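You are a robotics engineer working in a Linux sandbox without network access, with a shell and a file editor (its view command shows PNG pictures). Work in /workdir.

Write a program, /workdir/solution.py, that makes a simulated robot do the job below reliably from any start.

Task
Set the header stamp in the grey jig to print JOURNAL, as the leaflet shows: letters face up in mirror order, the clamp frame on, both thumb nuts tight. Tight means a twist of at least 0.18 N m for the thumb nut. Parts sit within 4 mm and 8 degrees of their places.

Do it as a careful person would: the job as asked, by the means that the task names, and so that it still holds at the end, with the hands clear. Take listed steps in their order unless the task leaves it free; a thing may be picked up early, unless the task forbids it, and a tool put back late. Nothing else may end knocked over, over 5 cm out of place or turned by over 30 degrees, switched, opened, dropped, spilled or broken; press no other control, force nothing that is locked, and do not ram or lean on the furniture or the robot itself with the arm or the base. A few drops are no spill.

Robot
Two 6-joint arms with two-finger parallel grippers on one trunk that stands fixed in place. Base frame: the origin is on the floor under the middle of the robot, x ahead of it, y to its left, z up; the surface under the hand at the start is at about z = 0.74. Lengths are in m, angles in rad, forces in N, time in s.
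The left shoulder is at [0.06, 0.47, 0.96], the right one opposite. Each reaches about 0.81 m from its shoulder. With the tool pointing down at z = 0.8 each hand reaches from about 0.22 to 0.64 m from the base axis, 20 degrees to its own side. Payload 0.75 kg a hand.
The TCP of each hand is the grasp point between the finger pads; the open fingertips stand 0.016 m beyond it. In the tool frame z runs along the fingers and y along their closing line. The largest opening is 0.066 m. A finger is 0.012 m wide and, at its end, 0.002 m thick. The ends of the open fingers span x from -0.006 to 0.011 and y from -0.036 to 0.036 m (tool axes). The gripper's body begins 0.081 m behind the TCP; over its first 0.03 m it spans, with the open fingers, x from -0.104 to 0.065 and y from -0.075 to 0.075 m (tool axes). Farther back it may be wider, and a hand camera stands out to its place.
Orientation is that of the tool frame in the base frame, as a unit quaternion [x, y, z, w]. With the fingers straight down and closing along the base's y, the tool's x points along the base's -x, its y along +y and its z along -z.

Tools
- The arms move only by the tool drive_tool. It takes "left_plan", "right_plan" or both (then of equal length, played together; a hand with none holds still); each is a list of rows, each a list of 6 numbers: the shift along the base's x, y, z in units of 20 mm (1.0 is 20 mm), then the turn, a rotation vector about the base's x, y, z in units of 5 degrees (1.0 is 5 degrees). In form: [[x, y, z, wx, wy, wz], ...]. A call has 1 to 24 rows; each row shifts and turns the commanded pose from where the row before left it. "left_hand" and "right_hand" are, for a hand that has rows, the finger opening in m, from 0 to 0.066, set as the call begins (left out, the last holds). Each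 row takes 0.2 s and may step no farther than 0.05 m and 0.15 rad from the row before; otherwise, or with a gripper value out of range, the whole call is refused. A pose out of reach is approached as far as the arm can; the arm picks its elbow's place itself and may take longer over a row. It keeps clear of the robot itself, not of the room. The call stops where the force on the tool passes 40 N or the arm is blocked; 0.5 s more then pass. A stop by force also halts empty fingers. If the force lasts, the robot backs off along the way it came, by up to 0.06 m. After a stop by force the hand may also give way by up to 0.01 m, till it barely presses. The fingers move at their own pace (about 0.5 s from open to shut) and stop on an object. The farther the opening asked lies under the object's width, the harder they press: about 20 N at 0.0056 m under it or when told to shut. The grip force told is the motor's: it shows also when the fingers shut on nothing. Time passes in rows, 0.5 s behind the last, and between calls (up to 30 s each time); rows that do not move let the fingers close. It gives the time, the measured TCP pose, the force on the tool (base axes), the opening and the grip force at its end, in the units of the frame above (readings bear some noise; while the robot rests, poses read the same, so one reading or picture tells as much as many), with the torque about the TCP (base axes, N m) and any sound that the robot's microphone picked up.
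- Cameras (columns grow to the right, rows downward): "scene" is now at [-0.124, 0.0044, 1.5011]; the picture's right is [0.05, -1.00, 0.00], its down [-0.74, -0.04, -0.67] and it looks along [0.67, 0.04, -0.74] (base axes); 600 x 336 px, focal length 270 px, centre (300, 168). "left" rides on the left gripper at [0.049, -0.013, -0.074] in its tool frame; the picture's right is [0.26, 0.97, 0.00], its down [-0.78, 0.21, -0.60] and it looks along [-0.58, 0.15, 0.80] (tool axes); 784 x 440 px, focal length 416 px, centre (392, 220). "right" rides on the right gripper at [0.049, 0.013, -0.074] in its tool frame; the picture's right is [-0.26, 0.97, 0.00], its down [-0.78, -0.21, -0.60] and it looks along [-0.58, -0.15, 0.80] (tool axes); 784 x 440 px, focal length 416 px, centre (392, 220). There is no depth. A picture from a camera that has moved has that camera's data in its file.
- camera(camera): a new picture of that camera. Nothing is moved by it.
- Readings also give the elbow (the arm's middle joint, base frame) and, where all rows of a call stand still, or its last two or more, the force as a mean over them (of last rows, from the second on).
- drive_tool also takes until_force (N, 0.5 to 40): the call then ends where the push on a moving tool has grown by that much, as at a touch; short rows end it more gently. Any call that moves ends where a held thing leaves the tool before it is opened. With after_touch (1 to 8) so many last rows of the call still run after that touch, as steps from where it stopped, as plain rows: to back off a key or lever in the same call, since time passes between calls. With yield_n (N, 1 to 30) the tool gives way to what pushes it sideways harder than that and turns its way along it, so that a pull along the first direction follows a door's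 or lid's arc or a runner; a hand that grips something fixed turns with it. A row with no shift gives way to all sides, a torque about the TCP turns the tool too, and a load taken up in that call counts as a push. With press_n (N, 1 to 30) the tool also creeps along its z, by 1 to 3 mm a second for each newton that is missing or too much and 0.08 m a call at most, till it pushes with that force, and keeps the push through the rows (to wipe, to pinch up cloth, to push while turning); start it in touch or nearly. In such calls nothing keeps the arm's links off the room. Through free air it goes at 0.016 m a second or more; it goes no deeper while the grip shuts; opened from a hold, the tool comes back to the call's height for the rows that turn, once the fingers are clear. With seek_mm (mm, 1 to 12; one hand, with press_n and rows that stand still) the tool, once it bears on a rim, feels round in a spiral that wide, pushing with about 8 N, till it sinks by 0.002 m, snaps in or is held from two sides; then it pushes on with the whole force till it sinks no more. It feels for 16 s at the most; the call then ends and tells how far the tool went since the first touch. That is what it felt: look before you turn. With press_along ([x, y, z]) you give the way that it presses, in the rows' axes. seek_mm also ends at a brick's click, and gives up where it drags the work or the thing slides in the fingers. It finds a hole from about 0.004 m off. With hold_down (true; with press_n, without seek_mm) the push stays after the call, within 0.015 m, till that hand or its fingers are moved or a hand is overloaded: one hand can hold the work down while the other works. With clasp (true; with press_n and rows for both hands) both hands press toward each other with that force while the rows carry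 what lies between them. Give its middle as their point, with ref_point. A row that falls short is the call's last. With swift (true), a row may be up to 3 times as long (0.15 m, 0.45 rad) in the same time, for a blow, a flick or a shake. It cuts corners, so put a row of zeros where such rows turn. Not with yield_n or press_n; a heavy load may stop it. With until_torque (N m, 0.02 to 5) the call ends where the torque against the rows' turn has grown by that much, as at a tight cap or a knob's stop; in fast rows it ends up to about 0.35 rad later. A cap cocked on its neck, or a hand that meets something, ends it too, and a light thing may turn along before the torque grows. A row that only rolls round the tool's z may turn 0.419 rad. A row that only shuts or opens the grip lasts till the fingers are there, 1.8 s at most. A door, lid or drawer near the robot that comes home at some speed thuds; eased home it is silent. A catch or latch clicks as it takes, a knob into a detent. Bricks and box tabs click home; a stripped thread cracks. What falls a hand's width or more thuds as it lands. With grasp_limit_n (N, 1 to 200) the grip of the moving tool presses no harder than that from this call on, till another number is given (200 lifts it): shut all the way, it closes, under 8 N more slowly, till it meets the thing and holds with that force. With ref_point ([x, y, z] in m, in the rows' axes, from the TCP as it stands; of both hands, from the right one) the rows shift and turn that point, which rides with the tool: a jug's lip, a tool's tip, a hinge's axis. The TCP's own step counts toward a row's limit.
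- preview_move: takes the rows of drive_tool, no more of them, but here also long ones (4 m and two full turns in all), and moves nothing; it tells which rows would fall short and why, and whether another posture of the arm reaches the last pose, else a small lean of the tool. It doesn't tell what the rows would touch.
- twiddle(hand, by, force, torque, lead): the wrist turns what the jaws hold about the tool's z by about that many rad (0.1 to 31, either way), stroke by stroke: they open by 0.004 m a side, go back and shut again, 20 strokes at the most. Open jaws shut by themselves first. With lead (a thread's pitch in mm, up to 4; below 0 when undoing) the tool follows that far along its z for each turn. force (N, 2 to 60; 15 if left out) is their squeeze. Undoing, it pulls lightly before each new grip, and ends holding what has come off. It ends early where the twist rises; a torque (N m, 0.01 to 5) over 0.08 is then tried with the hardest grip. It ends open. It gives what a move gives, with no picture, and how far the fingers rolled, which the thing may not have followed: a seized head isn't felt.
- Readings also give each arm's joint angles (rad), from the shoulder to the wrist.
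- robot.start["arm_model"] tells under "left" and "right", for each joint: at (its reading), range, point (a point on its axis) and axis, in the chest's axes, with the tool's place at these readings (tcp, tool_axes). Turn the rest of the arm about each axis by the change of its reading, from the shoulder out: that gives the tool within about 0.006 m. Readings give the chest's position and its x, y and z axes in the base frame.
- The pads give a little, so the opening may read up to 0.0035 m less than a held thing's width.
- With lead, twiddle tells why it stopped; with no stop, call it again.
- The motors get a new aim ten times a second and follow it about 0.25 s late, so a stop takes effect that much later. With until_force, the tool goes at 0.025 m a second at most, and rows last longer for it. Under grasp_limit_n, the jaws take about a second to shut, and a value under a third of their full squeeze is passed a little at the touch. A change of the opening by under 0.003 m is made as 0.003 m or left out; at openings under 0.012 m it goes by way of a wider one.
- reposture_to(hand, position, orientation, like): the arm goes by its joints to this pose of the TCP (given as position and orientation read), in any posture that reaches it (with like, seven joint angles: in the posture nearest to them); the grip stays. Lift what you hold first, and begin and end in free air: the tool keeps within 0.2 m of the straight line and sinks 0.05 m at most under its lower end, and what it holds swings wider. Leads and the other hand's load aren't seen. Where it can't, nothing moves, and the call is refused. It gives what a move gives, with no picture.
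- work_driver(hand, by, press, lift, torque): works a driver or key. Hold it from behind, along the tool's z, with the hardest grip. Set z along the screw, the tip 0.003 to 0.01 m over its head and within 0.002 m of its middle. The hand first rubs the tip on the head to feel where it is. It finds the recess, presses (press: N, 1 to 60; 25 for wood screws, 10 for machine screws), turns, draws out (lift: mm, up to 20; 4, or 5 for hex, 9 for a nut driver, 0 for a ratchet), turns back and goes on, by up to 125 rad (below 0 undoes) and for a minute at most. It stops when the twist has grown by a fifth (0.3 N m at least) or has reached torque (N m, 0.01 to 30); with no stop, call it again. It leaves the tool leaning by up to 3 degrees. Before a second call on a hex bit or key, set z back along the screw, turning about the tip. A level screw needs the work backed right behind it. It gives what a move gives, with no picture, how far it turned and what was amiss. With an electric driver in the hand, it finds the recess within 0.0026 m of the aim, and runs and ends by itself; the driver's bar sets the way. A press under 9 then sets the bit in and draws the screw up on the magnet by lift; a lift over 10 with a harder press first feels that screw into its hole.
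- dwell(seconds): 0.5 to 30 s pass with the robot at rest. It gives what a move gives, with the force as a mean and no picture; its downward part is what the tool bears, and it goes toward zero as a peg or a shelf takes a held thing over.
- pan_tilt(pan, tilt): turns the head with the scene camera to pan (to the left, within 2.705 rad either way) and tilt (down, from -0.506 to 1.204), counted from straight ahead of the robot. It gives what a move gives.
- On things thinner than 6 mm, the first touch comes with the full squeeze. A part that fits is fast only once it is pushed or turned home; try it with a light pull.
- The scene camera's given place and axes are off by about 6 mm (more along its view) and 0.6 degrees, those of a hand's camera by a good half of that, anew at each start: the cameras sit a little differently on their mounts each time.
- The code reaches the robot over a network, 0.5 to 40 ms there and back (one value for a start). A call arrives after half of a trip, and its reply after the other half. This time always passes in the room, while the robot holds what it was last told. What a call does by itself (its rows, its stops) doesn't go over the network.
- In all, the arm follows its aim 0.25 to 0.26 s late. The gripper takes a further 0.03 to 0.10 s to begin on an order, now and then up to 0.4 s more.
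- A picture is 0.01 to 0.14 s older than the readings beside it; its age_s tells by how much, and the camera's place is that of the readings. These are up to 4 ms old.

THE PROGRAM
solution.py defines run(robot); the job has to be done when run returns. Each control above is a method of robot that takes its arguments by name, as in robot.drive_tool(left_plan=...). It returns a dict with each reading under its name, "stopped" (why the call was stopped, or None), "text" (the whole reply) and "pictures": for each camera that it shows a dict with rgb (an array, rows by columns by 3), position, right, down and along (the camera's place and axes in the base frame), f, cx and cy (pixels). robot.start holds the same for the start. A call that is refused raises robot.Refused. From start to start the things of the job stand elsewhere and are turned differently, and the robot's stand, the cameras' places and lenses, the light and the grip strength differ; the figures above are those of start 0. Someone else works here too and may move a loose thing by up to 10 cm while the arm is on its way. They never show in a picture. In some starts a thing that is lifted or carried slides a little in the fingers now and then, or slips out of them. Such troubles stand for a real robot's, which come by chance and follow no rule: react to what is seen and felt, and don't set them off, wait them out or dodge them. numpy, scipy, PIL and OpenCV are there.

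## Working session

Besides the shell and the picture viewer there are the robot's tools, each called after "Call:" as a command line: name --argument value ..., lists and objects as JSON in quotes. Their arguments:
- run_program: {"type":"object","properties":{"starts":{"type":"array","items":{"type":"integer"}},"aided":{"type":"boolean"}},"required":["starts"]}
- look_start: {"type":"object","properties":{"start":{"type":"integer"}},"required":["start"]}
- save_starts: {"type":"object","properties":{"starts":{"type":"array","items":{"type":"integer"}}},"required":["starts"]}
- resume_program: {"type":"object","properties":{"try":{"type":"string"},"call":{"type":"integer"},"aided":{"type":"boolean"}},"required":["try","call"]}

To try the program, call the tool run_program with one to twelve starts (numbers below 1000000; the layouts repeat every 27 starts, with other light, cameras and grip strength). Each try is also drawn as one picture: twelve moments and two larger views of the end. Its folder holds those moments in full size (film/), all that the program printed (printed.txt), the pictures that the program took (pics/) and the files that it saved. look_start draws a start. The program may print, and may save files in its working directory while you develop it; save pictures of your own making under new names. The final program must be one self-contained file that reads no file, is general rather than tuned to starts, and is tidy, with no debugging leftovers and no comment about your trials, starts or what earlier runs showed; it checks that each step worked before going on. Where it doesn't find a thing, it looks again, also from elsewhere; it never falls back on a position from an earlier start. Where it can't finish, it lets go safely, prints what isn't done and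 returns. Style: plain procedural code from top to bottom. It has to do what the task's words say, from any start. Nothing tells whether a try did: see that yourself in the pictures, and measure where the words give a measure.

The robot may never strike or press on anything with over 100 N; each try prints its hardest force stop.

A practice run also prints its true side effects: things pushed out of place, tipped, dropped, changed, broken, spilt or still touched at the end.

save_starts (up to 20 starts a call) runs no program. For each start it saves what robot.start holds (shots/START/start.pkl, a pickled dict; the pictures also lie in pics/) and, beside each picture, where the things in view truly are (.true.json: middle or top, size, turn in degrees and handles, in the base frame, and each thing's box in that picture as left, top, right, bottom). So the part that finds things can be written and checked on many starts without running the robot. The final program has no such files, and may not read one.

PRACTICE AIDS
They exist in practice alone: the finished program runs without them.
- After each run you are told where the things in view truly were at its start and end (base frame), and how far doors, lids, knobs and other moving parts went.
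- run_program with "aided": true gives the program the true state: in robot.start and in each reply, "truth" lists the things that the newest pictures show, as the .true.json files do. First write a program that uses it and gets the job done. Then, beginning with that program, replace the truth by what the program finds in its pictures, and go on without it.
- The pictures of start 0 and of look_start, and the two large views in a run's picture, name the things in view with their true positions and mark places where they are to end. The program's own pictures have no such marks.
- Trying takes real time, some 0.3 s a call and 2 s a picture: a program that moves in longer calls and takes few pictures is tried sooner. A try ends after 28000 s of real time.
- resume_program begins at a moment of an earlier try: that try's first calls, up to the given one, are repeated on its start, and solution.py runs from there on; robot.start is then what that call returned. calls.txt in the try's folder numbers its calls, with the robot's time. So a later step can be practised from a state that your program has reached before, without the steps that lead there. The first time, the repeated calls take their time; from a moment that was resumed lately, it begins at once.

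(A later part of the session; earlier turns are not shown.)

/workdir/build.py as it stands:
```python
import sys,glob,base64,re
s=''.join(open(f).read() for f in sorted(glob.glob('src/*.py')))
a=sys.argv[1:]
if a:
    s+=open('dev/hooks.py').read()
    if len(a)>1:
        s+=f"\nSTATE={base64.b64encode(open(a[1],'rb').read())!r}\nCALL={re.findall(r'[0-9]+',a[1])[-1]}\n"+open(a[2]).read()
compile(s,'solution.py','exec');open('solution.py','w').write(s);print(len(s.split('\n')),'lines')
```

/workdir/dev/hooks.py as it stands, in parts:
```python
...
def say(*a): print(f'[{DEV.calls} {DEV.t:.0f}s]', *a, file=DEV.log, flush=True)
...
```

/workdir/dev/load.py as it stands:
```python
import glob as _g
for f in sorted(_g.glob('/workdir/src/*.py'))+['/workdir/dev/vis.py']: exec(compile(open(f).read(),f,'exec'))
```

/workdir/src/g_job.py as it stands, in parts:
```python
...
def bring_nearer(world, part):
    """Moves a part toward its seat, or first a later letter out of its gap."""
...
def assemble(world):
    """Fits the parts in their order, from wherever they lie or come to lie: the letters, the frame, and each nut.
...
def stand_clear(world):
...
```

```bash
cd /workdir; cat src/e_plan.py
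```

```text
# ---------------------------------------------------------------- choosing grips

CORNER, CELLS, COARSE = np.array([150.0, -640.0]), (700, 1280), 4
LIMITS = np.array([[-2.6, -1.2, BENT + 0.33, -2.9, 0.25, -2.95], [2.6, 1.205, 2.6, 2.9, 2.12, 2.95]])
EASE, DREAD = np.array([0.3, 0.08, 0.45, 0.3, 0.3, 0.4]), np.array([3, 3, 5, 3, 3, 3])
OPENING, PAD, DETOUR = 15.0, 11.0, 7.0
TRUNK = (205.0, 845.0)  # its front and its top


def finger_points(rises):
    """Points round a finger, and for each how much of the spare opening it takes."""
    rows = [(x, y, 16 - d, spare) for d in rises for x in (-6 - 0.2 * d, 0, 6 + 0.33 * d)
            for y, spare in ((-1, 0), (0, 0.5), (0, 1), (2 + 0.31 * d, 1))]
    return np.array(rows, float)


TIPS, KNUCKLES = finger_points((0, 4, 8, 12, 16, 22)), finger_points((34, 48, 62, 76))
PALM = np.array([[x, y, -81] for x in np.linspace(-104, 65, 11) for y in np.linspace(-75, 75, 9)
                 if abs(y) < 76 + min(0, x + 70, 40 - x) * 0.8] + [[65, y, -61] for y in (-30, -10, 10, 30)], float)


def grip_at(point, closing, tilt, roll=0):
    """The tool's pose with its pads on a point: closing line turned from y, rolled off the level, tool tilted about it."""
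    R = turn(Z, closing) @ turn(X, roll) @ turn(Y, tilt) @ DOWN
    return pose(np.array(point, float) - PAD * R[:, 2], R)


def over_tips(tilt):
    return 5 * np.cos(np.radians(tilt)) + 6 * abs(np.sin(np.radians(tilt)))


def new_part(name, shape, grips, symmetry, fuss):
    """grips: (tool pose, width held, effort); fuss: the lean of the tool, in degrees, that begins to matter at the stamp."""
    tools, widths, efforts = map(np.array, zip(*grips))
    turns = np.array([pose(R=turn(Z, 360 * k / symmetry)) for k in range(symmetry)])
    return Bag(name=name, shape=shape, tools=tools, widths=widths, efforts=efforts, turns=turns, fuss=fuss,
               pose=None, last=None, goal=None, done=False, fallen=False, unread=False, waits=False, tries=0)


def new_parts():
    parts, tilts = {}, range(-180, 180, 5)
    for letter in WORD:
        grips = [(grip_at((0, y, 25), closing, tilt), 20, (y / 4) ** 2)
                 for closing in (-90, 90) for tilt in range(-115, 116, 5) for y in (-7, -4, -2, 0, 1, 2, 3, 4, 5, 7)]
        grips += [(grip_at((x, 0, z), closing, tilt), WIDTH[letter], 2 + (x / 5) ** 2)
                  for closing in (0, 180) for tilt in tilts for x in (-5, 0, 5) for z in (12, 24)]
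        parts[letter] = new_part(letter, LETTERS[letter], grips, 1, 16)
    grips = [(grip_at((0, y, 1.5 + over_tips(tilt)), 90, tilt), 40, (y / 18) ** 2)
             for tilt in range(-42, 43, 3) for y in range(-80, 81, 10)]
    grips += [(grip_at((np.sign(tilt), side * 81.9, 1.5 + over_tips(tilt)), 0, tilt), 48.2, 4) for tilt in range(-36, 37, 3) for side in SIDES]
    parts["frame"] = new_part("frame", FRAME, grips, 2, 20)
    grips = [(grip_at((0, 0, 3.2 + over_tips(tilt)), 0, tilt), NUT_WIDTH, 0) for tilt in [*range(-52, 53, 2), -1, 1]]
    grips += [(grip_at((0, 0, 8.5 if tilt < 125 else 11.5 - over_tips(180 - tilt)), 0, side * tilt), NUT_WIDTH, 0)
              for tilt in range(56, 181, 2) for side in SIDES]
    for name in ("first nut", "second nut"):
        parts[name] = new_part(name, NUT, grips, 36, 16)
    return parts


def cells(points):
    return np.clip((points[..., :2] - CORNER).astype(int), 0, np.array(CELLS) - 1)


def standing(world, but=None):
    """The shapes and poses of all that is known to stand on the table."""
    return [(STAMP, world.stamp.pose)] + [(p.shape, p.pose) for p in world.parts.values() if p.pose is not None and p is not but]


def height_maps(world, part):
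    """Heights over the table of all but one part, the robot's trunk included, grown sideways by 1, 4, 7 and 16 mm."""
    covered = cv2.resize((~world.bare).astype(np.uint8), CELLS[::-1], interpolation=cv2.INTER_NEAREST)
    heights = (11.0 * covered - 7 * cv2.erode(covered, np.ones((29, 29), np.uint8))).astype(np.float32)
    for shape, T in standing(world, part) + world.rests:
        for low, high, radius, _ in shape.solids:
            outline = (low + high)[:2] / 2 + radius * ROUND if radius else [(x, y) for x in (low[0], high[0]) for y in (low[1], high[1])]
            corners = carry(T, [(*xy, z) for xy in outline for z in (low[2], high[2] + 2 * (shape is not NUT and bool(shape.prints)))])
            inside = np.zeros(CELLS, np.uint8)
            cv2.fillConvexPoly(inside, cv2.convexHull(cells(corners)[:, ::-1].astype(np.int32)), 1)
            heights[inside > 0] = np.maximum(heights[inside > 0], corners[:, 2].max() - TABLE)
    heights[:int(TRUNK[0] - CORNER[0])] = TRUNK[1] - TABLE
    back = max(world.stamp.pose[0, 3] + 200, 0 if part.pose is None else part.pose[0, 3] + 45)
    heights = np.maximum(heights, 4 * (CORNER[0] + np.arange(CELLS[0], dtype=np.float32)[:, None] - np.float32(back)))
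    return [cv2.dilate(heights, cv2.getStructuringElement(cv2.MORPH_ELLIPSE, (2 * r + 1,) * 2)) for r in (1, 4, 7, 16)]


def strain(arm, tools):
    """How near tool poses bring the arm to its limits; inf beyond them."""
    q = read_joints(arm, tools)
    room = np.minimum(q - LIMITS[0], LIMITS[1] - q)
    return np.where(room.min(-1) > 0, np.maximum(0, 1 - room / EASE) ** 2 @ DREAD, np.inf)


def clearance(heights, tools, points):
    placed = points @ tools[:, :3, :3].transpose(0, 2, 1) + tools[:, None, :3, 3]
    i = cells(placed)
    return (placed[..., 2] - TABLE - heights[i[..., 0], i[..., 1]]).min(1)


def both_fingers(points, widths):
    one = points[:, :3] + (widths[:, None] + OPENING * points[:, 3])[..., None] / 2 * Y
    return np.concatenate([one, one * [1, -1, 1]], 1)


def slant(tools):
    return np.degrees(np.arccos(np.clip(-tools[..., 2, 2], -1, 1)))


def grip_costs(arm, part, place, tools, widths, maps):
    """For each symmetry of a part at a place and each grip: how awkward it is; inf where the hand can't be there."""
    tools = place @ part.turns[:, None] @ tools
    costs, ok = np.full(tools.shape[:2], np.inf), slant(tools) < 53
    costs[ok] = np.maximum(strain(arm, tools[ok]), strain(arm, pose(28 * Z) @ tools[ok])) + (slant(tools[ok]) / 28) ** 2
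    ok = np.isfinite(costs)
    if ok.any():
        tools, widths = tools[ok], np.broadcast_to(widths, ok.shape)[ok]
        tips = both_fingers(TIPS, widths)
        body = np.concatenate([both_fingers(KNUCKLES, widths), np.broadcast_to(PALM, (len(tools), *PALM.shape))], 1)
        free = (clearance(maps[0], tools, tips) > 0.2) & (clearance(maps[2], tools, body) > 3)
        tight = 1.0 * (clearance(maps[1], tools, tips) < 0.2) + np.clip((16 - clearance(maps[3], tools, body)) / 6, 0, 3)
        costs[ok] += np.where(free, tight, np.inf)
    return costs


def free_spots(part, maps, yaws):
    """Poses on the bare table, with room all round, where a part can be put down to be taken anew."""
    room = cv2.distanceTransform((maps[0] < 1).astype(np.uint8), cv2.DIST_L2, 5)
    x, y = np.meshgrid(np.arange(290.0, 470, 15), np.arange(-260.0, 261, 15))
    points, spots = np.c_[x.ravel(), y.ravel(), np.full(x.size, TABLE)], []
    axis = np.outer(np.linspace(-1, 1, 7), Y) * max(0, part.shape.points[:, 1].max() - 20)
    for yaw in yaws:
        i = cells(points[:, None] + axis @ turn(Z, yaw).T)
        least = room[i[..., 0], i[..., 1]].min(1)
        worth = np.where(least > 34, np.minimum(least, 65) - norm(points[:, :2] - [370, 0]) / 8, -np.inf)
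        for _ in range(3):
            best = worth.argmax()
            if np.isfinite(worth[best]):
                spots.append(pose(points[best], turn(Z, yaw)))
            worth[norm(points - points[best]) < 70] = -np.inf
    return spots


def lying(part, spot, R):
    """The pose of a part that is turned by R and touches the table at a spot."""
    points = part.shape.points @ R.T
    return spot @ pose(-np.r_[(points.min(0) + points.max(0))[:2] / 2, points[:, 2].min()], R)


def stopovers(world, part, maps, endings):
    """Poses at which to let a part go on the table, each with the cost of going on from there.

    A fallen part may be let go a little aslant, to tip upright, or lying, to be turned further with the next grip."""
    upright = [np.eye(3)] + [turn(axis, 13 * side) for axis in (X, Y) for side in SIDES if part.fallen]
    ways = [(upright, endings, 360 // len(part.turns))]
    if part.fallen:
        sides = [(X, 90), (X, 180)] if part.shape is NUT else [(X, 90), (X, -90), (Y, 100), (Y, -100), (X, 180)]
        for axis, angle in sides:
            quarters = round(abs(angle) / 90)
            left = slant(part.tools) - 90 * (quarters - 1)
            raising = np.where(left < 56, 30 * quarters + (left / 28) ** 2 + part.efforts, np.inf)
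            ways.append(([turn(axis, angle)], [raising, raising], 360 if abs(angle) < 180 else 360 // len(part.turns)))
    for turns, later, yaws in ways:
        for spot in free_spots(part, maps, range(0, yaws, 30)):
            onward = min((grip_costs(arm, part, lying(part, spot, turns[0]), part.tools[ok], part.widths[ok], maps) + costs[ok]).min(initial=np.inf)
                         for arm, costs in zip(world.arms, later) for ok in [np.isfinite(costs)])
            for R in turns if np.isfinite(onward) else ():
                yield lying(part, spot, R), onward + DETOUR


def cheapest_way(world, part, maps, tools, widths, beginnings, leeway, direct):
    """The best of these grips and where to take the part with it: to its goal, or first to a free spot."""
    def at_goal(arm, tools, widths):
        return grip_costs(arm, part, part.goal @ pose(leeway), tools, widths, maps) + (slant(tools) / part.fuss) ** 2

    def consider(best, arm, place, costs, final):
        total = beginnings[arm.name].min(0) + costs.min(0)
        k = total.argmin()
        if total[k] >= best.cost:
            return best
        return Bag(cost=total[k], arm=arm, width=widths[k], final=final, place=place @ part.turns[costs[:, k].argmin()],
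                   grip=inv(part.turns[beginnings[arm.name][:, k].argmin()] @ tools[k]))

    best, arms = Bag(cost=np.inf), [arm for arm in world.arms if np.isfinite(beginnings[arm.name]).any()]
    for arm in arms if direct and not (part.fallen or part.waits) else ():
        best = consider(best, arm, part.goal, at_goal(arm, tools, widths), True)
    if best.cost > DETOUR and arms:
        anyhow = np.where(slant(part.tools) < 30, 0 if part.fallen else 25, np.inf)
        endings = [np.minimum(at_goal(arm, part.tools, part.widths).min(0), anyhow) + part.efforts for arm in world.arms]
        for spot, onward in stopovers(world, part, maps, endings):
            for arm in arms if onward < best.cost else ():
                best = consider(best, arm, spot, grip_costs(arm, part, moved(spot, leeway[2] * Z), tools, widths, maps) + onward, False)
    return best


def plan_pick(world, part):
    """Where no grip is quite free, the fingers may come to rest on what lies beside the part."""
    maps = height_maps(world, part)
    for give in (0, 4, 9):
        lower = [np.maximum(heights - give, 0) for heights in maps]
        picks = {arm.name: grip_costs(arm, part, part.pose, part.tools, part.widths, lower) + part.efforts for arm in world.arms}
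        ok = np.isfinite(np.vstack(list(picks.values()))).any(0)
        plan = cheapest_way(world, part, maps, part.tools[ok], part.widths[ok], {name: c[:, ok] for name, c in picks.items()}, Z, True)
        if np.isfinite(plan.cost):
            break
    return plan


def plan_place(world, arm, direct):
    holds = {other.name: np.full((1, 1), 0 if other is arm else np.inf) for other in world.arms}
    leeway = (0, 2.5 * (arm.load.name in WORD), 3.5)
    return cheapest_way(world, arm.load, height_maps(world, arm.load), inv(arm.grip)[None], np.array([arm.width]), holds, leeway, direct)
```

```bash
cd /workdir; cat src/f_find.py
```

```text
# ---------------------------------------------------------------- looking and finding

GROUND = np.stack(np.meshgrid(*[CORNER[k] + COARSE * (np.arange(CELLS[k] // COARSE) + 0.5) for k in (0, 1)], [TABLE],
                              indexing="ij"), -1)[:, :, 0]
LYING = [(X, angle, 15) for angle in (0, 48, 70, 90, 110, 180)] + [(Y, angle, 15) for angle in (48, 75, 100)]
SLIDES = np.arange(-9, 9.1, 1.5)
REST = Bag(solids=[box(28, 125, (-14, -10), BEECH)] + [box(28, (s * 66, s * 78), (-10, 0), BEECH) for s in SIDES], prints=())


def camera_pose(picture):
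    axes = np.array([picture["right"], picture["down"], picture["along"]], float).T
    return pose(1000 * np.array(picture["position"]), Rotation.from_matrix(axes).as_matrix())


def grid_poses(xs, ys, z, yaws):
    spots = np.array([(x, y, z) for x in xs for y in ys], float)
    poses = np.repeat([pose(R=turn(Z, yaw)) for yaw in yaws], len(spots), 0)
    poses[:, :3, 3] = np.tile(spots, (len(yaws), 1))
    return poses


def scan(view, shape, poses, count, away=()):
    """The few poses, well apart, at which a shape's colours match a distant view best."""
    middle = pose(poses[:, :3, 3].mean(0))
    points, colours = (a[:220] for a in painted(view, shape, middle, (), WOOD))
    worth = np.concatenate([likeness(view, view.colours[0], points, colours, poses[k:k + 2000]) for k in range(0, len(poses), 2000)])
    found = []
    for T in away:
        worth[(np.abs(carry(inv(T), poses[:, :3, 3])[:, :2]) < (48, 200)).all(1)] = -1
    for _ in range(count):
        found.append(poses[worth.argmax()])
        worth[norm(poses[:, :3, 3] - found[-1][:3, 3]) < 45] = -1
    return found


def overview(world):
    for arm in world.arms:
        park(world, arm)
    world.robot.pan_tilt(pan=0.0, tilt=0.9)
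    picture = world.robot.camera(camera="scene")["pictures"]["scene"]
    return new_view(picture, camera_pose(picture))


def sight_stamp(world, arm, view):
    """Where the view shows enough of the stamp, learns from it where the arm truly stands."""
    others = standing(world)[1:] + ([] if arm.load is None else [(arm.load.shape, tool_of(arm) @ arm.grip)])
    if len(seen_edges(view, STAMP, world.stamp.pose, others)[0]) < 110:
        return False
    J = stamp_steps(world, arm, arm.q)
    doubt = J @ world.doubt @ J.T + spread(0.6, 0.25)
    fit = locate(view, STAMP, world.stamp.pose, doubt, others, search=np.trace(doubt[:3, :3]) > 6)
    fit = fit_edges(view, STAMP, fit.pose, fit.pose, doubt + spread(1, 0.5), others, (2, 1.5, 1.5))
    if fit.score < 0.55:
        return False
    known = np.linalg.inv(np.linalg.inv(2 * fit.known + 1e-4 * np.eye(6)) + spread(0.2, 0.08))
    world.sights.append(Bag(arm=arm, q=arm.q, pose=inv(view.cam) @ fit.pose, known=known, misfit=0))
    calibrate(world)
    return True


def look(world, arm):
    view = new_view(world.robot.camera(camera=arm.name)["pictures"][arm.name], true_camera(arm, arm.q))
    view.free = finger_mask(view, tool_of(arm), arm.gap)
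    view.sighted = sight_stamp(world, arm, view)
    view.cam = true_camera(arm, arm.q)
    view.free = finger_mask(view, tool_of(arm), arm.gap)
    return view


def make_way(world, arm):
    for other in world.arms:
        if other is not arm:
            park(world, other)


def look_at(world, arm, point, distance, yaw, lean=0):
    """Looks at a point between the open fingers, with the hand turned about as wished and within easy reach."""
    wish = turn(Z, -SHOULDER_SIDE[arm.name] * yaw) @ turn(Y, lean) @ DOWN
    steps = np.radians([(a, b, c) for a in range(-40, 41, 8) for b in range(-40, 41, 8) for c in range(-90, 91, 15)])
    tools = np.tile(np.eye(4), (len(steps), 1, 1))
    tools[:, :3, :3] = Rotation.from_rotvec(steps * [1, 1, 0]).as_matrix() @ Rotation.from_rotvec(steps * Z).as_matrix() @ wish
    eye = arm.mount[:3, 3]
    tools[:, :3, 3] = point - tools[:, :3, :3] @ (eye + distance * (12 * Z - eye) / norm(12 * Z - eye))
    low = (tools[:, 2, :3] @ HAND_ENDS.T).min(1) + tools[:, 2, 3]
    tools[:, 2, 3] += np.maximum(0, CLEAR - low)
    costs = (strain(arm, tools) + (steps ** 2) @ [6, 6, 1.5] + np.maximum(0, CLEAR - low) / 15
             + np.maximum(0, np.abs(tools[:, 0, 3] - 420) - 160) / 5)
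    if not np.isfinite(costs.min()):
        return None
    make_way(world, arm)
    travel(world, arm, tools[costs.argmin()], WIDE)
    return look(world, arm)


def nearer_arm(world, point):
    return min(world.arms, key=lambda arm: norm(point - arm.shoulder))


def find_stamp(world):
    """Finds the stamp in the head's view, and lets each hand learn its errors by looking at it from several sides."""
    scene = overview(world)
    for guess in scan(scene, STAMP, grid_poses(range(360, 620, 5), range(-280, 280, 7), TABLE, (-8, 0, 8)), 3):
        world.stamp, world.sights = Bag(first=guess, pose=guess), []
        for arm in world.arms:
            arm.errors = np.zeros(15)
        calibrate(world)
        if all(learn_arm(world, arm) for arm in world.arms):
            return True
    return False


def learn_arm(world, arm):
    side, seen = SHOULDER_SIDE[arm.name], 0
    for n, (y, distance, yaw, lean) in enumerate(((0, 310, 45, 0), (20, 280, 0, 0), (20, 220, 90, 0), (70, 170, -90, 20), (30, 170, 90, -10),
                                                  (60, 180, 0, -10), (0, 250, 70, 10), (40, 220, -40, 10), (40, 200, 120, 0))):
        if seen >= 6 or n - seen > 3:
            break
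        view = look_at(world, arm, carry(world.stamp.pose, (0, side * y, FLOOR)), distance, yaw, lean)
        seen += view is not None and view.sighted
    return seen >= 4


def evidence(fit):
    return (fit.score - 0.55) * fit.count


def refind(world, view, part, doubt, search=False):
    """Measures a part anew near its known pose. False where the view doesn't show it there."""
    guesses = [part.pose] + [part.pose @ pose(13 * Z, DOWN)] * (part.shape is NUT)
    if part.shape is FRAME and not search:
        guesses = [part.pose @ pose(slide * Y) for slide in SLIDES]
    for wide in ([True] if search else [False, True]):
        fit = max((locate(view, part.shape, T, doubt * (4 if wide and not search else 1), standing(world, part),
                          None if part.name in WORD else WOOD, wide) for T in guesses), key=evidence)
        if fit.count >= 30 and (fit.score > 0.65 if part.fallen else fit.score > 0.5 and fit.alike > 0.5):
            part.pose = fit.pose
            part.fallen = part.fallen or lean_of(fit.pose) > 60
            return True
    return False


def blobs(view, mask, z, areas):
    """The middles, at height z, of the patches of a mask whose areas (mm²) lie within bounds."""
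    count, _, stats, middles = cv2.connectedComponentsWithStats((mask & view.free).astype(np.uint8))
    places = on_level(view, middles[1:], z)
    depth = carry(inv(view.cam), places)[:, 2]
    area = stats[1:, cv2.CC_STAT_AREA] * (depth / view.f) ** 2
    return places[(area > areas[0]) & (area < areas[1]) & (depth < 480) & (places[:, 0] < 770) & (np.abs(places[:, 1]) < 560)]


def face_colours(letter):
    """Points on a letter's face and round it, with their colours."""
    points = np.array([(x, y, 33) for x in np.arange(-11, 11.1, 1.1) for y in np.arange(-11, 11.1, 1.1)])
    ink = cv2.blur(LETTERS[letter].prints[0][1].astype(np.float32), (5, 5))
    red = sample(ink, (points[:, None, :2] + 10) * INK)
    plate = (np.abs(points[:, :2]) < (9.75, WIDTH[letter] / 2 - 0.2)).all(1)[:, None]
    return points, np.where(plate, red * RED + (1 - red) * WHITE[0], (120, 125, 120))


def read_letter(view, place):
    """The likeliest letters, with their poses, for a red patch."""
    guesses, near = [], np.arange(-3, 3.1, 1.5)
    poses = grid_poses(place[0] + near, place[1] + near, place[2] - 33, range(-180, 180, 12))
    for letter in WORD:
        worth = likeness(view, view.colours[0], *face_colours(letter), poses) + 0.02 * poses[:, 0, 0]
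        for _ in range(2 if letter == "O" else 1):
            best = worth.argmax()
            guesses.append((worth[best], letter, poses[best]))
            worth[np.abs(poses[:, :2, 0] @ poses[best, :2, 0]) > 0.6] = -1
    return sorted(guesses, key=lambda guess: -guess[0])[:2]


def explained(view, place, parts, z):
    """Whether the patch at a place belongs to one of these parts, whose middles lie z over their undersides."""
    return any(norm(on_level(view, project(view, carry(p.pose, z * Z)), place[2]) - place) < 9 for p in parts if p.pose is not None)


def notice_letters(world, view, red):
    loose = np.diag(np.r_[2.5, 2.5, 2.5, 0.01, 0.01, 0.1] ** 2)
    for place in blobs(view, red, TABLE + 35, (30, 240)):
        if explained(view, place, [world.parts[letter] for letter in WORD if not world.parts[letter].fallen], 33):
            continue
        fits = [(locate(view, LETTERS[letter], T, loose, standing(world, world.parts[letter]), None, False), letter)
                for worth, letter, T in read_letter(view, place) if worth > 0.5]
        fits = [(fit, letter) for fit, letter in fits if fit.count >= 50 and fit.alike > 0.6 and fit.score + fit.alike > 1.36]
        if fits:
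            fit, letter = max(fits, key=lambda entry: entry[0].score + 2 * entry[0].alike)
            part = world.parts[letter]
            if not part.done:
                before = part.pose if part.pose is not None else part.last
                backwards = letter in "NO" and before is not None and fit.pose[:2, 0] @ before[:2, 0] < 0
                part.pose, part.shape, part.fallen = fit.pose @ pose(R=turn(Z, 180 * backwards)), LETTERS[letter], False


def notice_nuts(world, view, yellow):
    nuts, loose = [part for part in world.parts.values() if part.shape is NUT], np.diag(np.r_[3, 3, 1, 0.01, 0.01, 0.01] ** 2)
    for place in blobs(view, yellow, TABLE + 10, (200, 900)):
        missing = [nut for nut in nuts if nut.pose is None]
        if not missing or explained(view, place, nuts, 10) or (np.abs(carry(inv(world.stamp.pose), place)[:2]) < (40, 125)).all():
            continue
        fits = [locate(view, NUT, T, loose, standing(world)) for T in (pose(place - 10 * Z), pose(place + 3 * Z, DOWN))]
        fit = max(fits, key=evidence)
        if fit.count >= 70 and fit.score > (0.5 if missing[0].last is None else 0.6) and fit.alike > 0.6:
            missing[0].pose, missing[0].fallen = fit.pose, lean_of(fit.pose) > 10


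def edge_maps(view):
    """For eight directions, how clearly the picture shows an edge across that direction near each pixel."""
    gx, gy = (cv2.Sobel(view.tone, -1, *order, scale=0.125) for order in ((1, 0), (0, 1)))
    slopes = [norm(gx * np.cos(a) + gy * np.sin(a)) for a in np.arange(8) * np.pi / 8]
    clear = [np.maximum(0, slopes[k] - 2 * slopes[k - 4]) * view.free for k in range(8)]
    return np.array([cv2.dilate((c / (c + 1.5 * view.grain)).astype(np.float32), np.ones((5, 5), np.uint8)) for c in clear])


def slid_onto_edges(view, edges, shape, T, stride):
    """A pose slid across the picture to where the shape's edges are met best, and how well they are met."""
    whole = Bag(**{**vars(view), "free": np.ones_like(view.free)})
    pixels, normals, _ = edge_steps(view, T, *(a[::2] for a in seen_edges(whole, shape, T)))
    if len(pixels) < 20:
        return 0.0, T
    shifts = np.round(np.mgrid[-0.5:0.5:17j, -0.5:0.5:17j].reshape(2, -1).T * stride)
    u, v = np.clip(np.round(pixels + shifts[:, None]).astype(int), 0, np.array(view.free.shape[::-1]) - 1).T
    worth = edges[np.round(np.arctan2(normals[:, 1], normals[:, 0]) * 8 / np.pi).astype(int)[:, None] % 8, v, u].mean(0)
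    return worth.max(), moved(T, view.cam[:3, :2] @ shifts[worth.argmax()] * carry(inv(view.cam), T[:3, 3])[2] / view.f)


def fallen_guesses(world, view, shape, mark, ways, colour, heights):
    """Poses, best first, that put a shape's marked point near an unexplained patch of its colour and its edges on edges."""
    turns = [turn(Z, yaw) @ turn(axis, angle) for axis, angle, step in ways for yaw in range(0, 360 if angle % 180 else 180, step)]
    eye, edges, pixels = view.cam[:3, 3], edge_maps(view), np.argwhere(colour & view.free)[:, ::-1]
    for other, T in standing(world)[1:]:
        pixels = pixels[~np.isfinite(cast(grown(other), T, eye, rays(view, pixels))[0])]
    stride, patches = 18 * view.f / (eye[2] - TABLE), []
    while len(pixels) >= 10:
        near = norm(pixels - pixels[norm(pixels - view.centre).argmin()]) < 1.2 * stride
        pixel, pixels, guesses = pixels[near].mean(0), pixels[~near], []
        for level in (2, 18, 34, 48) if near.sum() >= 10 else ():
            below = on_level(view, pixel, TABLE + level + 12)
            if norm(below - eye) < 370 and below[0] < 670 and level < heights[tuple(cells(below))] + 6:
                for R in turns:
                    place = on_level(view, pixel, TABLE + level + ((mark - shape.points) @ R[2]).max())
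                    guesses.append(slid_onto_edges(view, edges, shape, pose(place - R @ mark, R), stride))
        patches += sorted(guesses, key=lambda guess: -guess[0])[:10]
    return [T for _, T in sorted(patches, key=lambda guess: -guess[0])[:60]]


def share_in_colour(view, shape, T, others):
    """How much of a shape's picture has about the hue that it should have; none where a letter's wood would be too dark."""
    points, colours = painted(view, shape, T, others, None)
    if len(points) < 40:
        return 0.0
    seen = sample(view.colours[0], project(view, carry(T, points))) - view.wood
    right = norm((seen - channels(colours) + channels(WOOD))[:, 1:]) < 0.3
    return float(right.mean()) if shape is NUT or np.mean(right & (seen[:, 0] > -0.09)) > 0.2 else 0.0


def inside(points, things):
    return any(((low < local) & (local < high)).all(1).any()
               for shape, T in things for local in [carry(inv(T), points)] for low, high, _, _ in shape.solids)


def notice_fallen(world, view, part, colour):
    """Looks for a part that may lie in any way and on anything."""
    if part.shape is NUT:
        shape, mark, ways = NUT, 7 * Z, [(X, 0, 360), (X, 180, 360), (X, 90, 20), (X, 28, 60), (X, 152, 60)]
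    else:
        shape, mark, ways = BLANKS[part.name], 32 * Z, LYING
    others, heights, fits = standing(world), height_maps(world, part)[3], []
    for T in fallen_guesses(world, view, shape, mark, ways, colour, heights):
        along = np.r_[T[:3, 3] - view.cam[:3, 3], 0, 0, 0]
        doubt = spread(3, 9) + 36 * np.outer(along, along) / (along @ along)
        fit = fit_edges(view, shape, T, T, doubt, others, (5, 5, 4, 3, 3, 2.5, 2, 1.5, 1.5))
        points = carry(fit.pose, shape.points)
        middle, foot = points.mean(0), points[:, 2].min() - TABLE
        if (fit.count < 60 or fit.score < 0.68 + 0.05 * sum(norm(place - middle) < 20 for place in world.mirages)
                or not -6 < foot < heights[tuple(cells(middle))] + 10 or inside((points + middle) / 2, others[shape is NUT:])):
            continue
        edge_on = shape is NUT and abs(fit.pose[:3, 2] @ along[:3]) < 0.12 * norm(along)
        if not edge_on and share_in_colour(view, shape, fit.pose, others) > (0.4 if shape is NUT else 0.7 if lean_of(fit.pose) > 45 else 0.48):
            fits.append(fit)
    if fits:
        part.pose, part.shape, part.unread = max(fits, key=evidence).pose, shape, part.name in ("N", "O")
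        part.fallen = shape is not NUT or lean_of(part.pose) > 9
        if not part.fallen:
            part.pose = pose(part.pose[:3, 3])


def letter_signs(view, redder, yellower, thorough):
    """Red, or a thin white line with some red beside it, which is all that a lying letter may show of its face.

    One that stands on its face shows only wooden corners."""
    white = cv2.morphologyEx(cv2.GaussianBlur(np.log(view.rgb[..., 2] + 14), (0, 0), 0.7), cv2.MORPH_TOPHAT, np.ones((7, 7), np.uint8))
    signs = (redder > 0.25) | (white > 0.14) & (cv2.dilate(redder, np.ones((11, 11), np.uint8)) > 0.08)
    if thorough:
        edges = edge_maps(view)
        signs |= (np.minimum(edges[:4], edges[4:]).max(0) > 0.25) & (np.abs(redder) < 0.2) & (np.abs(yellower) < 0.2)
    return signs


def table_colour(world, view):
    pixels = np.argwhere(view.free & (view.colours[0][..., 2] > 0.15))[::23, ::-1]
    pixels = pixels[~np.isfinite(cast(STAMP, world.stamp.pose, view.cam[:3, 3], rays(view, pixels))[0])]
    return np.median(view.colours[0][pixels[:, 1], pixels[:, 0]], 0) if len(pixels) > 800 else channels(WOOD)


def notice(world, view, thorough=False):
    """Takes note of letters and nuts that the view shows at new places."""
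    view.wood = table_colour(world, view)
    _, redder, yellower = np.moveaxis(view.colours[0] - view.wood, -1, 0)
    notice_letters(world, view, redder > 0.38)
    notice_nuts(world, view, yellower > 0.28)
    for part in world.parts.values():
        if part.pose is None and part.last is not None and part.shape is not FRAME:
            notice_fallen(world, view, part, yellower > 0.28 if part.shape is NUT else letter_signs(view, redder, yellower, thorough))


def chart(world, view, reach):
    """Marks the bare table that a view shows within reach of its camera. Gives where it shows the table at all."""
    pixels = project(view, GROUND)
    shown = in_view(view, pixels) & (norm(GROUND - view.cam[:3, 3]) < reach)
    rgb = sample(cv2.blur(view.rgb, (3, 3)), pixels)
    world.bare |= shown & (rgb[..., 0] > 1.22 * rgb[..., 2] + 4)
    return shown


def survey(world):
    """The head's view, set right by the stamp, and how much the table's places stand out in it."""
    scene = overview(world)
    fit = locate(scene, STAMP, world.stamp.pose, spread(8, 0.05), standing(world)[1:])
    scene.cam = moved(scene.cam, between(fit.pose, world.stamp.pose)[:3])
    chart(world, scene, 1200)
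    plain = channels(cv2.medianBlur(scene.rgb.astype(np.uint8), 13))
    contrast = np.clip(norm(cv2.GaussianBlur(channels(scene.rgb) - plain, (0, 0), 0.8)) * 12 - 1, 0, 1)
    return scene, sample(cv2.dilate(contrast, np.ones((3, 3), np.uint8)), project(scene, GROUND + 10 * Z))


def search(world, parts, views, thorough=False):
    """Looks closely at what stands out on the table, first near where the parts last were, till they are found."""
    scene, weight = survey(world)
    for shape, T in standing(world) + world.rests:
        weight[(np.abs(carry(inv(T), GROUND)[..., :2]) < np.abs(shape.solids[0][1][:2]).clip(15) + 15).all(-1)] *= 0.1
    weight = (weight + 0.01) * ((np.abs(GROUND[..., 0] - 470) < 240) & (np.abs(GROUND[..., 1] - world.stamp.pose[1, 3]) < 400))
    for part in parts:
        if part.pose is None and part.last is not None:
            weight *= 0.2 + np.exp(-(norm(GROUND - part.last[:3, 3]) / 120) ** 2)
    side = 0
    for n in range(views):
        if all(part.pose is not None for part in parts):
            break
        blurred = cv2.GaussianBlur(weight, (0, 0), 30 / COARSE) * np.where(side * GROUND[..., 1] > 0, 4, 1)
        point = GROUND.reshape(-1, 3)[blurred.argmax()]
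        arm = nearer_arm(world, point)
        view, side = look_at(world, arm, point, 260, next(world.yaws), 12), SHOULDER_SIDE[arm.name]
        weight[norm(GROUND - point) < 45] *= 0.4
        if view is not None:
            notice(world, view, thorough or n >= 8)
            weight[cv2.erode(chart(world, view, 400).astype(np.uint8), np.ones((11, 11), np.uint8)) > 0] *= 0.05
    return all(part.pose is not None for part in parts)


def find_frame(world):
    """Finds the frame where the head's view suggests it; one that was lost may also lie askew on the stamp."""
    frame, flat = world.parts["frame"], np.diag(np.r_[12, 12, 7, 0.02, 0.02, 0.08] ** 2)
    poses = grid_poses(range(260, 700, 7), world.stamp.pose[1, 3] + np.arange(-260, 261, 10), TABLE + 8, range(-90, 90, 7))
    guesses = [(T, flat) for T in scan(survey(world)[0], FRAME, poses, 3, [world.stamp.pose])]
    if frame.last is not None:
        askew = np.diag(np.r_[14, 16, 10, 0.1, 0.25, 0.2] ** 2)
        guesses = guesses[:1] + [(T, askew) for T in [world.stamp.pose @ pose(54 * Z), moved(guesses[0][0], 12 * Z)]] + guesses[1:]
    for guess, doubt in guesses:
        for yaw in (20, 60):
            view = look_at(world, nearer_arm(world, guess[:3, 3]), guess[:3, 3], 270, yaw, 5)
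            frame.pose = guess
            if view is not None and refind(world, view, frame, doubt, True):
                if not world.rests and frame.pose[2, 3] > TABLE + 8:
                    world.rests.append((REST, frame.pose))
                return True
            frame.pose = None
    return False


def read_label(world, part):
    """N and O look the same either way round. The label on the block's side tells which way they stand."""
    arm, seen = nearer_arm(world, part.pose[:3, 3]), (yaw_of(part.pose) + 90) % 180 - 90
    view = look_at(world, arm, carry(part.pose, 20 * Z), 150, -SHOULDER_SIDE[arm.name] * seen, -12)
    if view is not None and refind(world, view, part, RESTING):
        side = np.sign(carry(inv(part.pose), view.cam[:3, 3])[0])
        points = [(10 * side, y, z) for y in np.arange(-4.5, 4.6, 0.5) for z in np.arange(13, 25, 0.5)]
        light = sample(view.rgb, project(view, carry(part.pose, points)))[:, 0]
        labelled = np.percentile(light, 8) < 0.55 * np.percentile(light, 80)
        part.pose, part.unread = part.pose @ pose(R=turn(Z, 180 * (labelled == (side > 0)))), False
```

```bash
cd /workdir; python3 build.py dev; ls dev; cat dev/t7.py; cat dev/x3.py; ls runs | tail -20; grep -n "PART\|ROW\|DONE" runs/025_start28/log.txt | head -40
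```

```text
1802 lines
ba.py
base.py
cal.py
e1.py
e2.py
e3.py
e4.py
e5.py
ed.py
frames.pkl
hooks.py
kin0.py
lay.pkl
load.py
m.py
mont.py
nl.sh
p1.py
p2.py
plot.py
shapes0.py
sm.sh
t1.py
t2.py
t3.py
t4.py
t5.py
t6.py
t7.py
t8.py
tum.py
vis.py
x1.py
x2.py
x3.py
x4.py
x5.py
x6.py
xc.py
exec(open('/workdir/dev/load.py').read())
F=pickle.load(open('dev/frames.pkl','rb'))
OFF={'015_start9':(6.8,3.2),'015_start22':(0.9,2.0),'024_start14':(2.3,0.2),'025_start47':(-3.2,-2.9),'025_start28':(-3.0,-0.2)}
def frame2(ny=50):
    solids, edges = [], uprights(19.9, 106, (0.2, 7.7), 3)
    for z in (0.2, 7.7):
        edges += rect(19.9, 106, z, 20, 50) + rect(10.95, 57.85, z, 12, 30)
    for s in SIDES:
        solids += [box((s * 10.95, s * 19.9), 106, (0.2, 7.7), BLACK), box(19.9, (s * 57.85, s * 106), (0.2, 7.7), BLACK)]
        edges += [ring(s * STUD_Y, 3.7, 7.7, 24)] + [line((a * 11.5, s * 57.85, 7.7), (a * 19.5, s * 57.85, 7.7), 6) for a in SIDES]
    return assembled(solids, edges)
F2=frame2()
def squared(grip):
    axis = grip[:3, np.abs(grip[1, :3]).argmax()]
    return moved(pose(PAD * Z), np.r_[0, 0, 0, np.cross(axis, Y) * np.sign(axis[1])]) @ pose(-PAD * Z) @ grip
def old(view,tool,grip):
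    arm=Bag(grip=grip,load=Bag(shape=FRAME)); globals()['tool_of']=lambda a:tool
    measure_grip(None,arm,view); return arm.grip,0
def new(view,tool,grip,shape=F2,sq=0.006):
    guess,axes=tool@squared(grip),np.kron(np.eye(2),tool[:3,:3])
    doubt=axes@np.diag(np.r_[4,0.6,3,sq,0.1,sq]**2)@axes.T
    pads=pose(carry(tool,PAD*Z),tool[:3,:3])
    starts=[pads@pose((x,0,z),turn(Y,a))@inv(pads)@guess for x in np.arange(-9,9.1,1.5) for z in (-2.5,0,2.5) for a in (-4,0,4)]
    fits=[fit_edges(view,shape,T,guess,doubt,(),(5,4,2.5)) for T in starts]
    fits=[fit_edges(view,shape,f.pose,guess,doubt,(),(2.5,2,1.5,1.5)) for f in sorted(fits,key=lambda f:-f.score)[:8]]
    b=max(fits,key=lambda f:f.score); return inv(tool)@b.pose,b.score
rng=np.random.default_rng(1); E={}
for run,v,T,s in F:
    view=mkview(v); t=[t for t in v.truth if t['name']=='clamp frame'][0]; c=np.array(t['centre'])*1000-np.r_[OFF[run],0]
    T0=moved(T,(c-carry(T,4*Z))*[0,1,0]*(abs(c-carry(T,4*Z))[1]>2.5))
    g=inv(v.tool)@T0; g=pose(PAD*Z)@pose(rng.normal(size=3)*[1.8,0.3,1.5],turn(Y,rng.normal()*2))@pose(-PAD*Z)@g
    row=f'{run} {v.call}'
    for name,f in (('old',old),('new',new)):
        t0=time.time(); r,sc=f(view,v.tool,g); P=v.tool@r; e=c-carry(P,4*Z); pts=carry(P,FRAME.points)[:,2]
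        ez=(t['foot_top_z'][1]-t['foot_top_z'][0])*1000-(pts.max()-pts.min()+.5) if 'foot_top_z' in t else np.nan
        E.setdefault(name,[]).append(np.r_[e,ez]); row+=f' | {name} {np.round(e,1)} span {ez:.1f} lean {lean_of(P):.1f}/{t["tilt"]} yaw {(t["yaw"]+90-yaw_of(P)+90)%180-90:.1f} s {sc:.2f} {time.time()-t0:.1f}s'
    print(row,flush=True)
for n,e in E.items(): print(n,np.nanmean(e,0),np.nanstd(e,0))

def drop(w, name, where, R=np.eye(3), moving=None, test=False):
    p = w.parts[name]; arm = None
    for _ in range(3):
        if p.pose is None: find_frame(w) if p.shape is FRAME else search(w, [p], 6)
        if p.pose is None: return
        p.goal = w.stamp.pose @ pose((0, 0, FLOOR + 10)) if name in WORD and not test else goal_of(w, p)
        start = p.pose
        arm = pick(w, p)
        if arm: break
    if not arm: return
    if test:
        for _ in range(2):
            travel(w, arm, moved(p.goal, 55 * Z) @ inv(arm.grip))
            line_up(w, arm, arm.grip, p.goal @ pose((0, 3, 37)), 1.0); line_up(w, arm, arm.grip, p.goal @ pose((0, 3, 11)), 0.6)
    T = pose(where(start), R @ start[:3, :3]) if not test else p.goal @ pose((6, 8, 30))
    travel(w, arm, T @ inv(arm.grip))
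    if moving is None: set_fingers(w, arm, 66)
    else: drive(w, arm, [np.r_[moving, 0, 0, 0]], 66)
    arm.load = None; at = T[:3, 3] * [1, 1, 0] + TABLE * Z
    kind = 'letter block' if name in WORD else 'clamp frame' if name == 'frame' else 'thumb nut'
    for n, yaw in enumerate((20, 100, -60)):
        look_at(w, nearer_arm(w, at), at, (270, 220, 180)[n], yaw, 10)
        L = [t for t in DEV.truth if t['name'] == kind and not any(q.pose is not None and norm(np.array(t['centre'][:2]) * 1000 - q.pose[:2, 3]) < 14 for q in w.parts.values())
             and not any(norm(np.array(t['centre']) * 1000 - c) < 8 for c in DEV.fallen)]
        say('DROPPED', name, T[:3, 3], L)
        if L: at = np.array(L[0]['centre']) * 1000
    DEV.fallen.append(at)
def experiment(w):
    take_readings(w, w.robot.start); DEV.fallen = []
    drop(w, 'R', None, test=True)
    drop(w, 'N', lambda T: T[:3, 3] + [0, 0, 60], turn(X, 30), (0, -30, 10))
    drop(w, 'A', lambda T: np.array([350, 60, 800]), turn(Y, 35), (60, 0, 10))
    drop(w, 'L', lambda T: carry(w.stamp.pose, (-10, 40, 75)), np.eye(3), (0, -40, 5))
    drop(w, 'first nut', lambda T: np.array([400, 120, 810]), turn(Y, -25), (0, -100, 5))
    drop(w, 'second nut', lambda T: carry(w.stamp.pose, (-5, -85, 75)))
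    pickle.dump(_state(w), open('state_end.pkl', 'wb'))
    overview(w)
009_start6
010_start1
010_start6
011_start1
012_start1
013_start1
014_start1
015_start22
015_start9
016_start9
017_start9
018_start9
019_start9
020_start9
021_start9
022_start0
023_start0
024_start14
025_start28
025_start47
52:[52 134s] PART J real 206s cpu 41s
81:[70 164s] DONE J True
82:[70 164s] PART O real 254s cpu 44s
114:[90 196s] DONE O True
115:[90 196s] PART U real 302s cpu 47s
144:[107 222s] DONE U True
145:[107 222s] PART R real 349s cpu 51s
197:[142 283s] DONE R True
198:[142 283s] PART N real 451s cpu 60s
229:[160 312s] DONE N True
230:[160 312s] PART A real 500s cpu 65s
261:[178 339s] DONE A True
262:[178 339s] PART L real 542s cpu 70s
291:[194 363s] DONE L True
301:[196 368s] ROW True
302:[196 368s] PART frame real 593s cpu 74s
1206:[911 1829s] DONE frame False
```

```bash
cd /workdir; cat > dev/x7.py <<'EOF'

PATIENCE = 1000
def experiment(w):
    fr = w.parts['frame']
    w.parts['first nut'].done = w.parts['second nut'].done = True
    for n in range(4):
        assemble(w)
        say('CYCLE', n, [p.name for p in w.parts.values() if not p.done])
        if not fr.done or n == 3: break
        fr.done, fr.waits, fr.tries = False, True, 0
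        bring_nearer(w, fr)
    stand_clear(w)
EOF
python3 build.py dev runs/025_start28/state_196.pkl dev/x7.py; timeout 500 python3 dev/t7.py 2>&1 | tail -4
```

```text
1817 lines
025_start28 771 | old [0.6 0.1 1.2] span 0.9 lean 2.0/1 yaw 0.0 s 0.00 2.4s | new [0.6 0.1 1.2] span 0.9 lean 2.0/1 yaw 0.0 s 0.85 0.8s
025_start28 816 | old [ 0.2 -0.1  1.5] span -3.6 lean 1.2/0 yaw 0.6 s 0.00 2.3s | new [ 0.2 -0.1  1.5] span -3.6 lean 1.2/0 yaw 0.6 s 0.89 1.1s
old [ 0.23 -0.17  0.77 -1.63] [0.55 0.57 0.98 2.72]
new [ 0.23 -0.2   0.74 -1.6 ] [0.55 0.56 0.96 2.78]
```

Call:
resume_program --try "025_start28" --call 196 --aided true

```text
start 28: the program ran to its end; ended at 451 s after 27 calls; force stops 0; side effects: none; picture: runs/026_start28/film.png
truly, at the start (base frame, m): letter block middle [0.488, 0.257, 0.76], turned -97.0 degrees; letter block middle [0.375, -0.215, 0.76], turned -103.0 degrees; letter block middle [0.439, -0.23, 0.76], turned -103.0 degrees; letter block middle [0.363, -0.264, 0.76], turned -103.0 degrees; letter block middle [0.554, 0.248, 0.76], turned -97.0 degrees; letter block middle [0.495, 0.306, 0.76], turned -97.0 degrees; letter block middle [0.56, 0.298, 0.76], turned -97.0 degrees; clamp frame middle [0.551, 0.005, 0.758], turned -98.0 degrees; thumb nut middle [0.651, 0.177, 0.746], turned 109.0 degrees; thumb nut middle [0.638, -0.131, 0.746], turned 76.0 degrees; header stamp block middle [0.465, 0.02, 0.772], turned -90.0 degrees; teal type tray middle [0.524, 0.277, 0.745], turned -97.0 degrees; frame rest middle [0.551, 0.005, 0.747], turned -98.0 degrees; blue type tray middle [0.401, -0.247, 0.745], turned -103.0 degrees
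truly, at the end (base frame, m): letter block middle [0.464, -0.016, 0.786], turned -90.0 degrees; letter block middle [0.464, 0.001, 0.786], turned -90.0 degrees; letter block middle [0.464, 0.018, 0.786], turned -90.0 degrees; letter block middle [0.464, 0.034, 0.786], turned -90.0 degrees; letter block middle [0.464, 0.051, 0.786], turned -90.0 degrees; letter block middle [0.464, 0.07, 0.786], turned -90.0 degrees; clamp frame middle [0.464, 0.019, 0.782], turned -90.0 degrees; fountain pen cap middle [0.428, -0.47, 0.777], turned -90.0 degrees; fountain pen cap middle [0.428, -0.515, 0.777], turned -90.0 degrees; nib section middle [0.485, -0.47, 0.784], turned 90.0 degrees; nib section middle [0.485, -0.515, 0.784], turned 90.0 degrees; fountain pen cap middle [0.428, -0.56, 0.777], turned -90.0 degrees; blue type tray middle [0.401, -0.247, 0.745], turned -103.0 degrees; nib holder middle [0.455, -0.515, 0.767], turned -90.0 degrees; nib section middle [0.485, -0.56, 0.784], turned 90.0 degrees; teal type tray middle [0.524, 0.277, 0.745], turned -97.0 degrees
```

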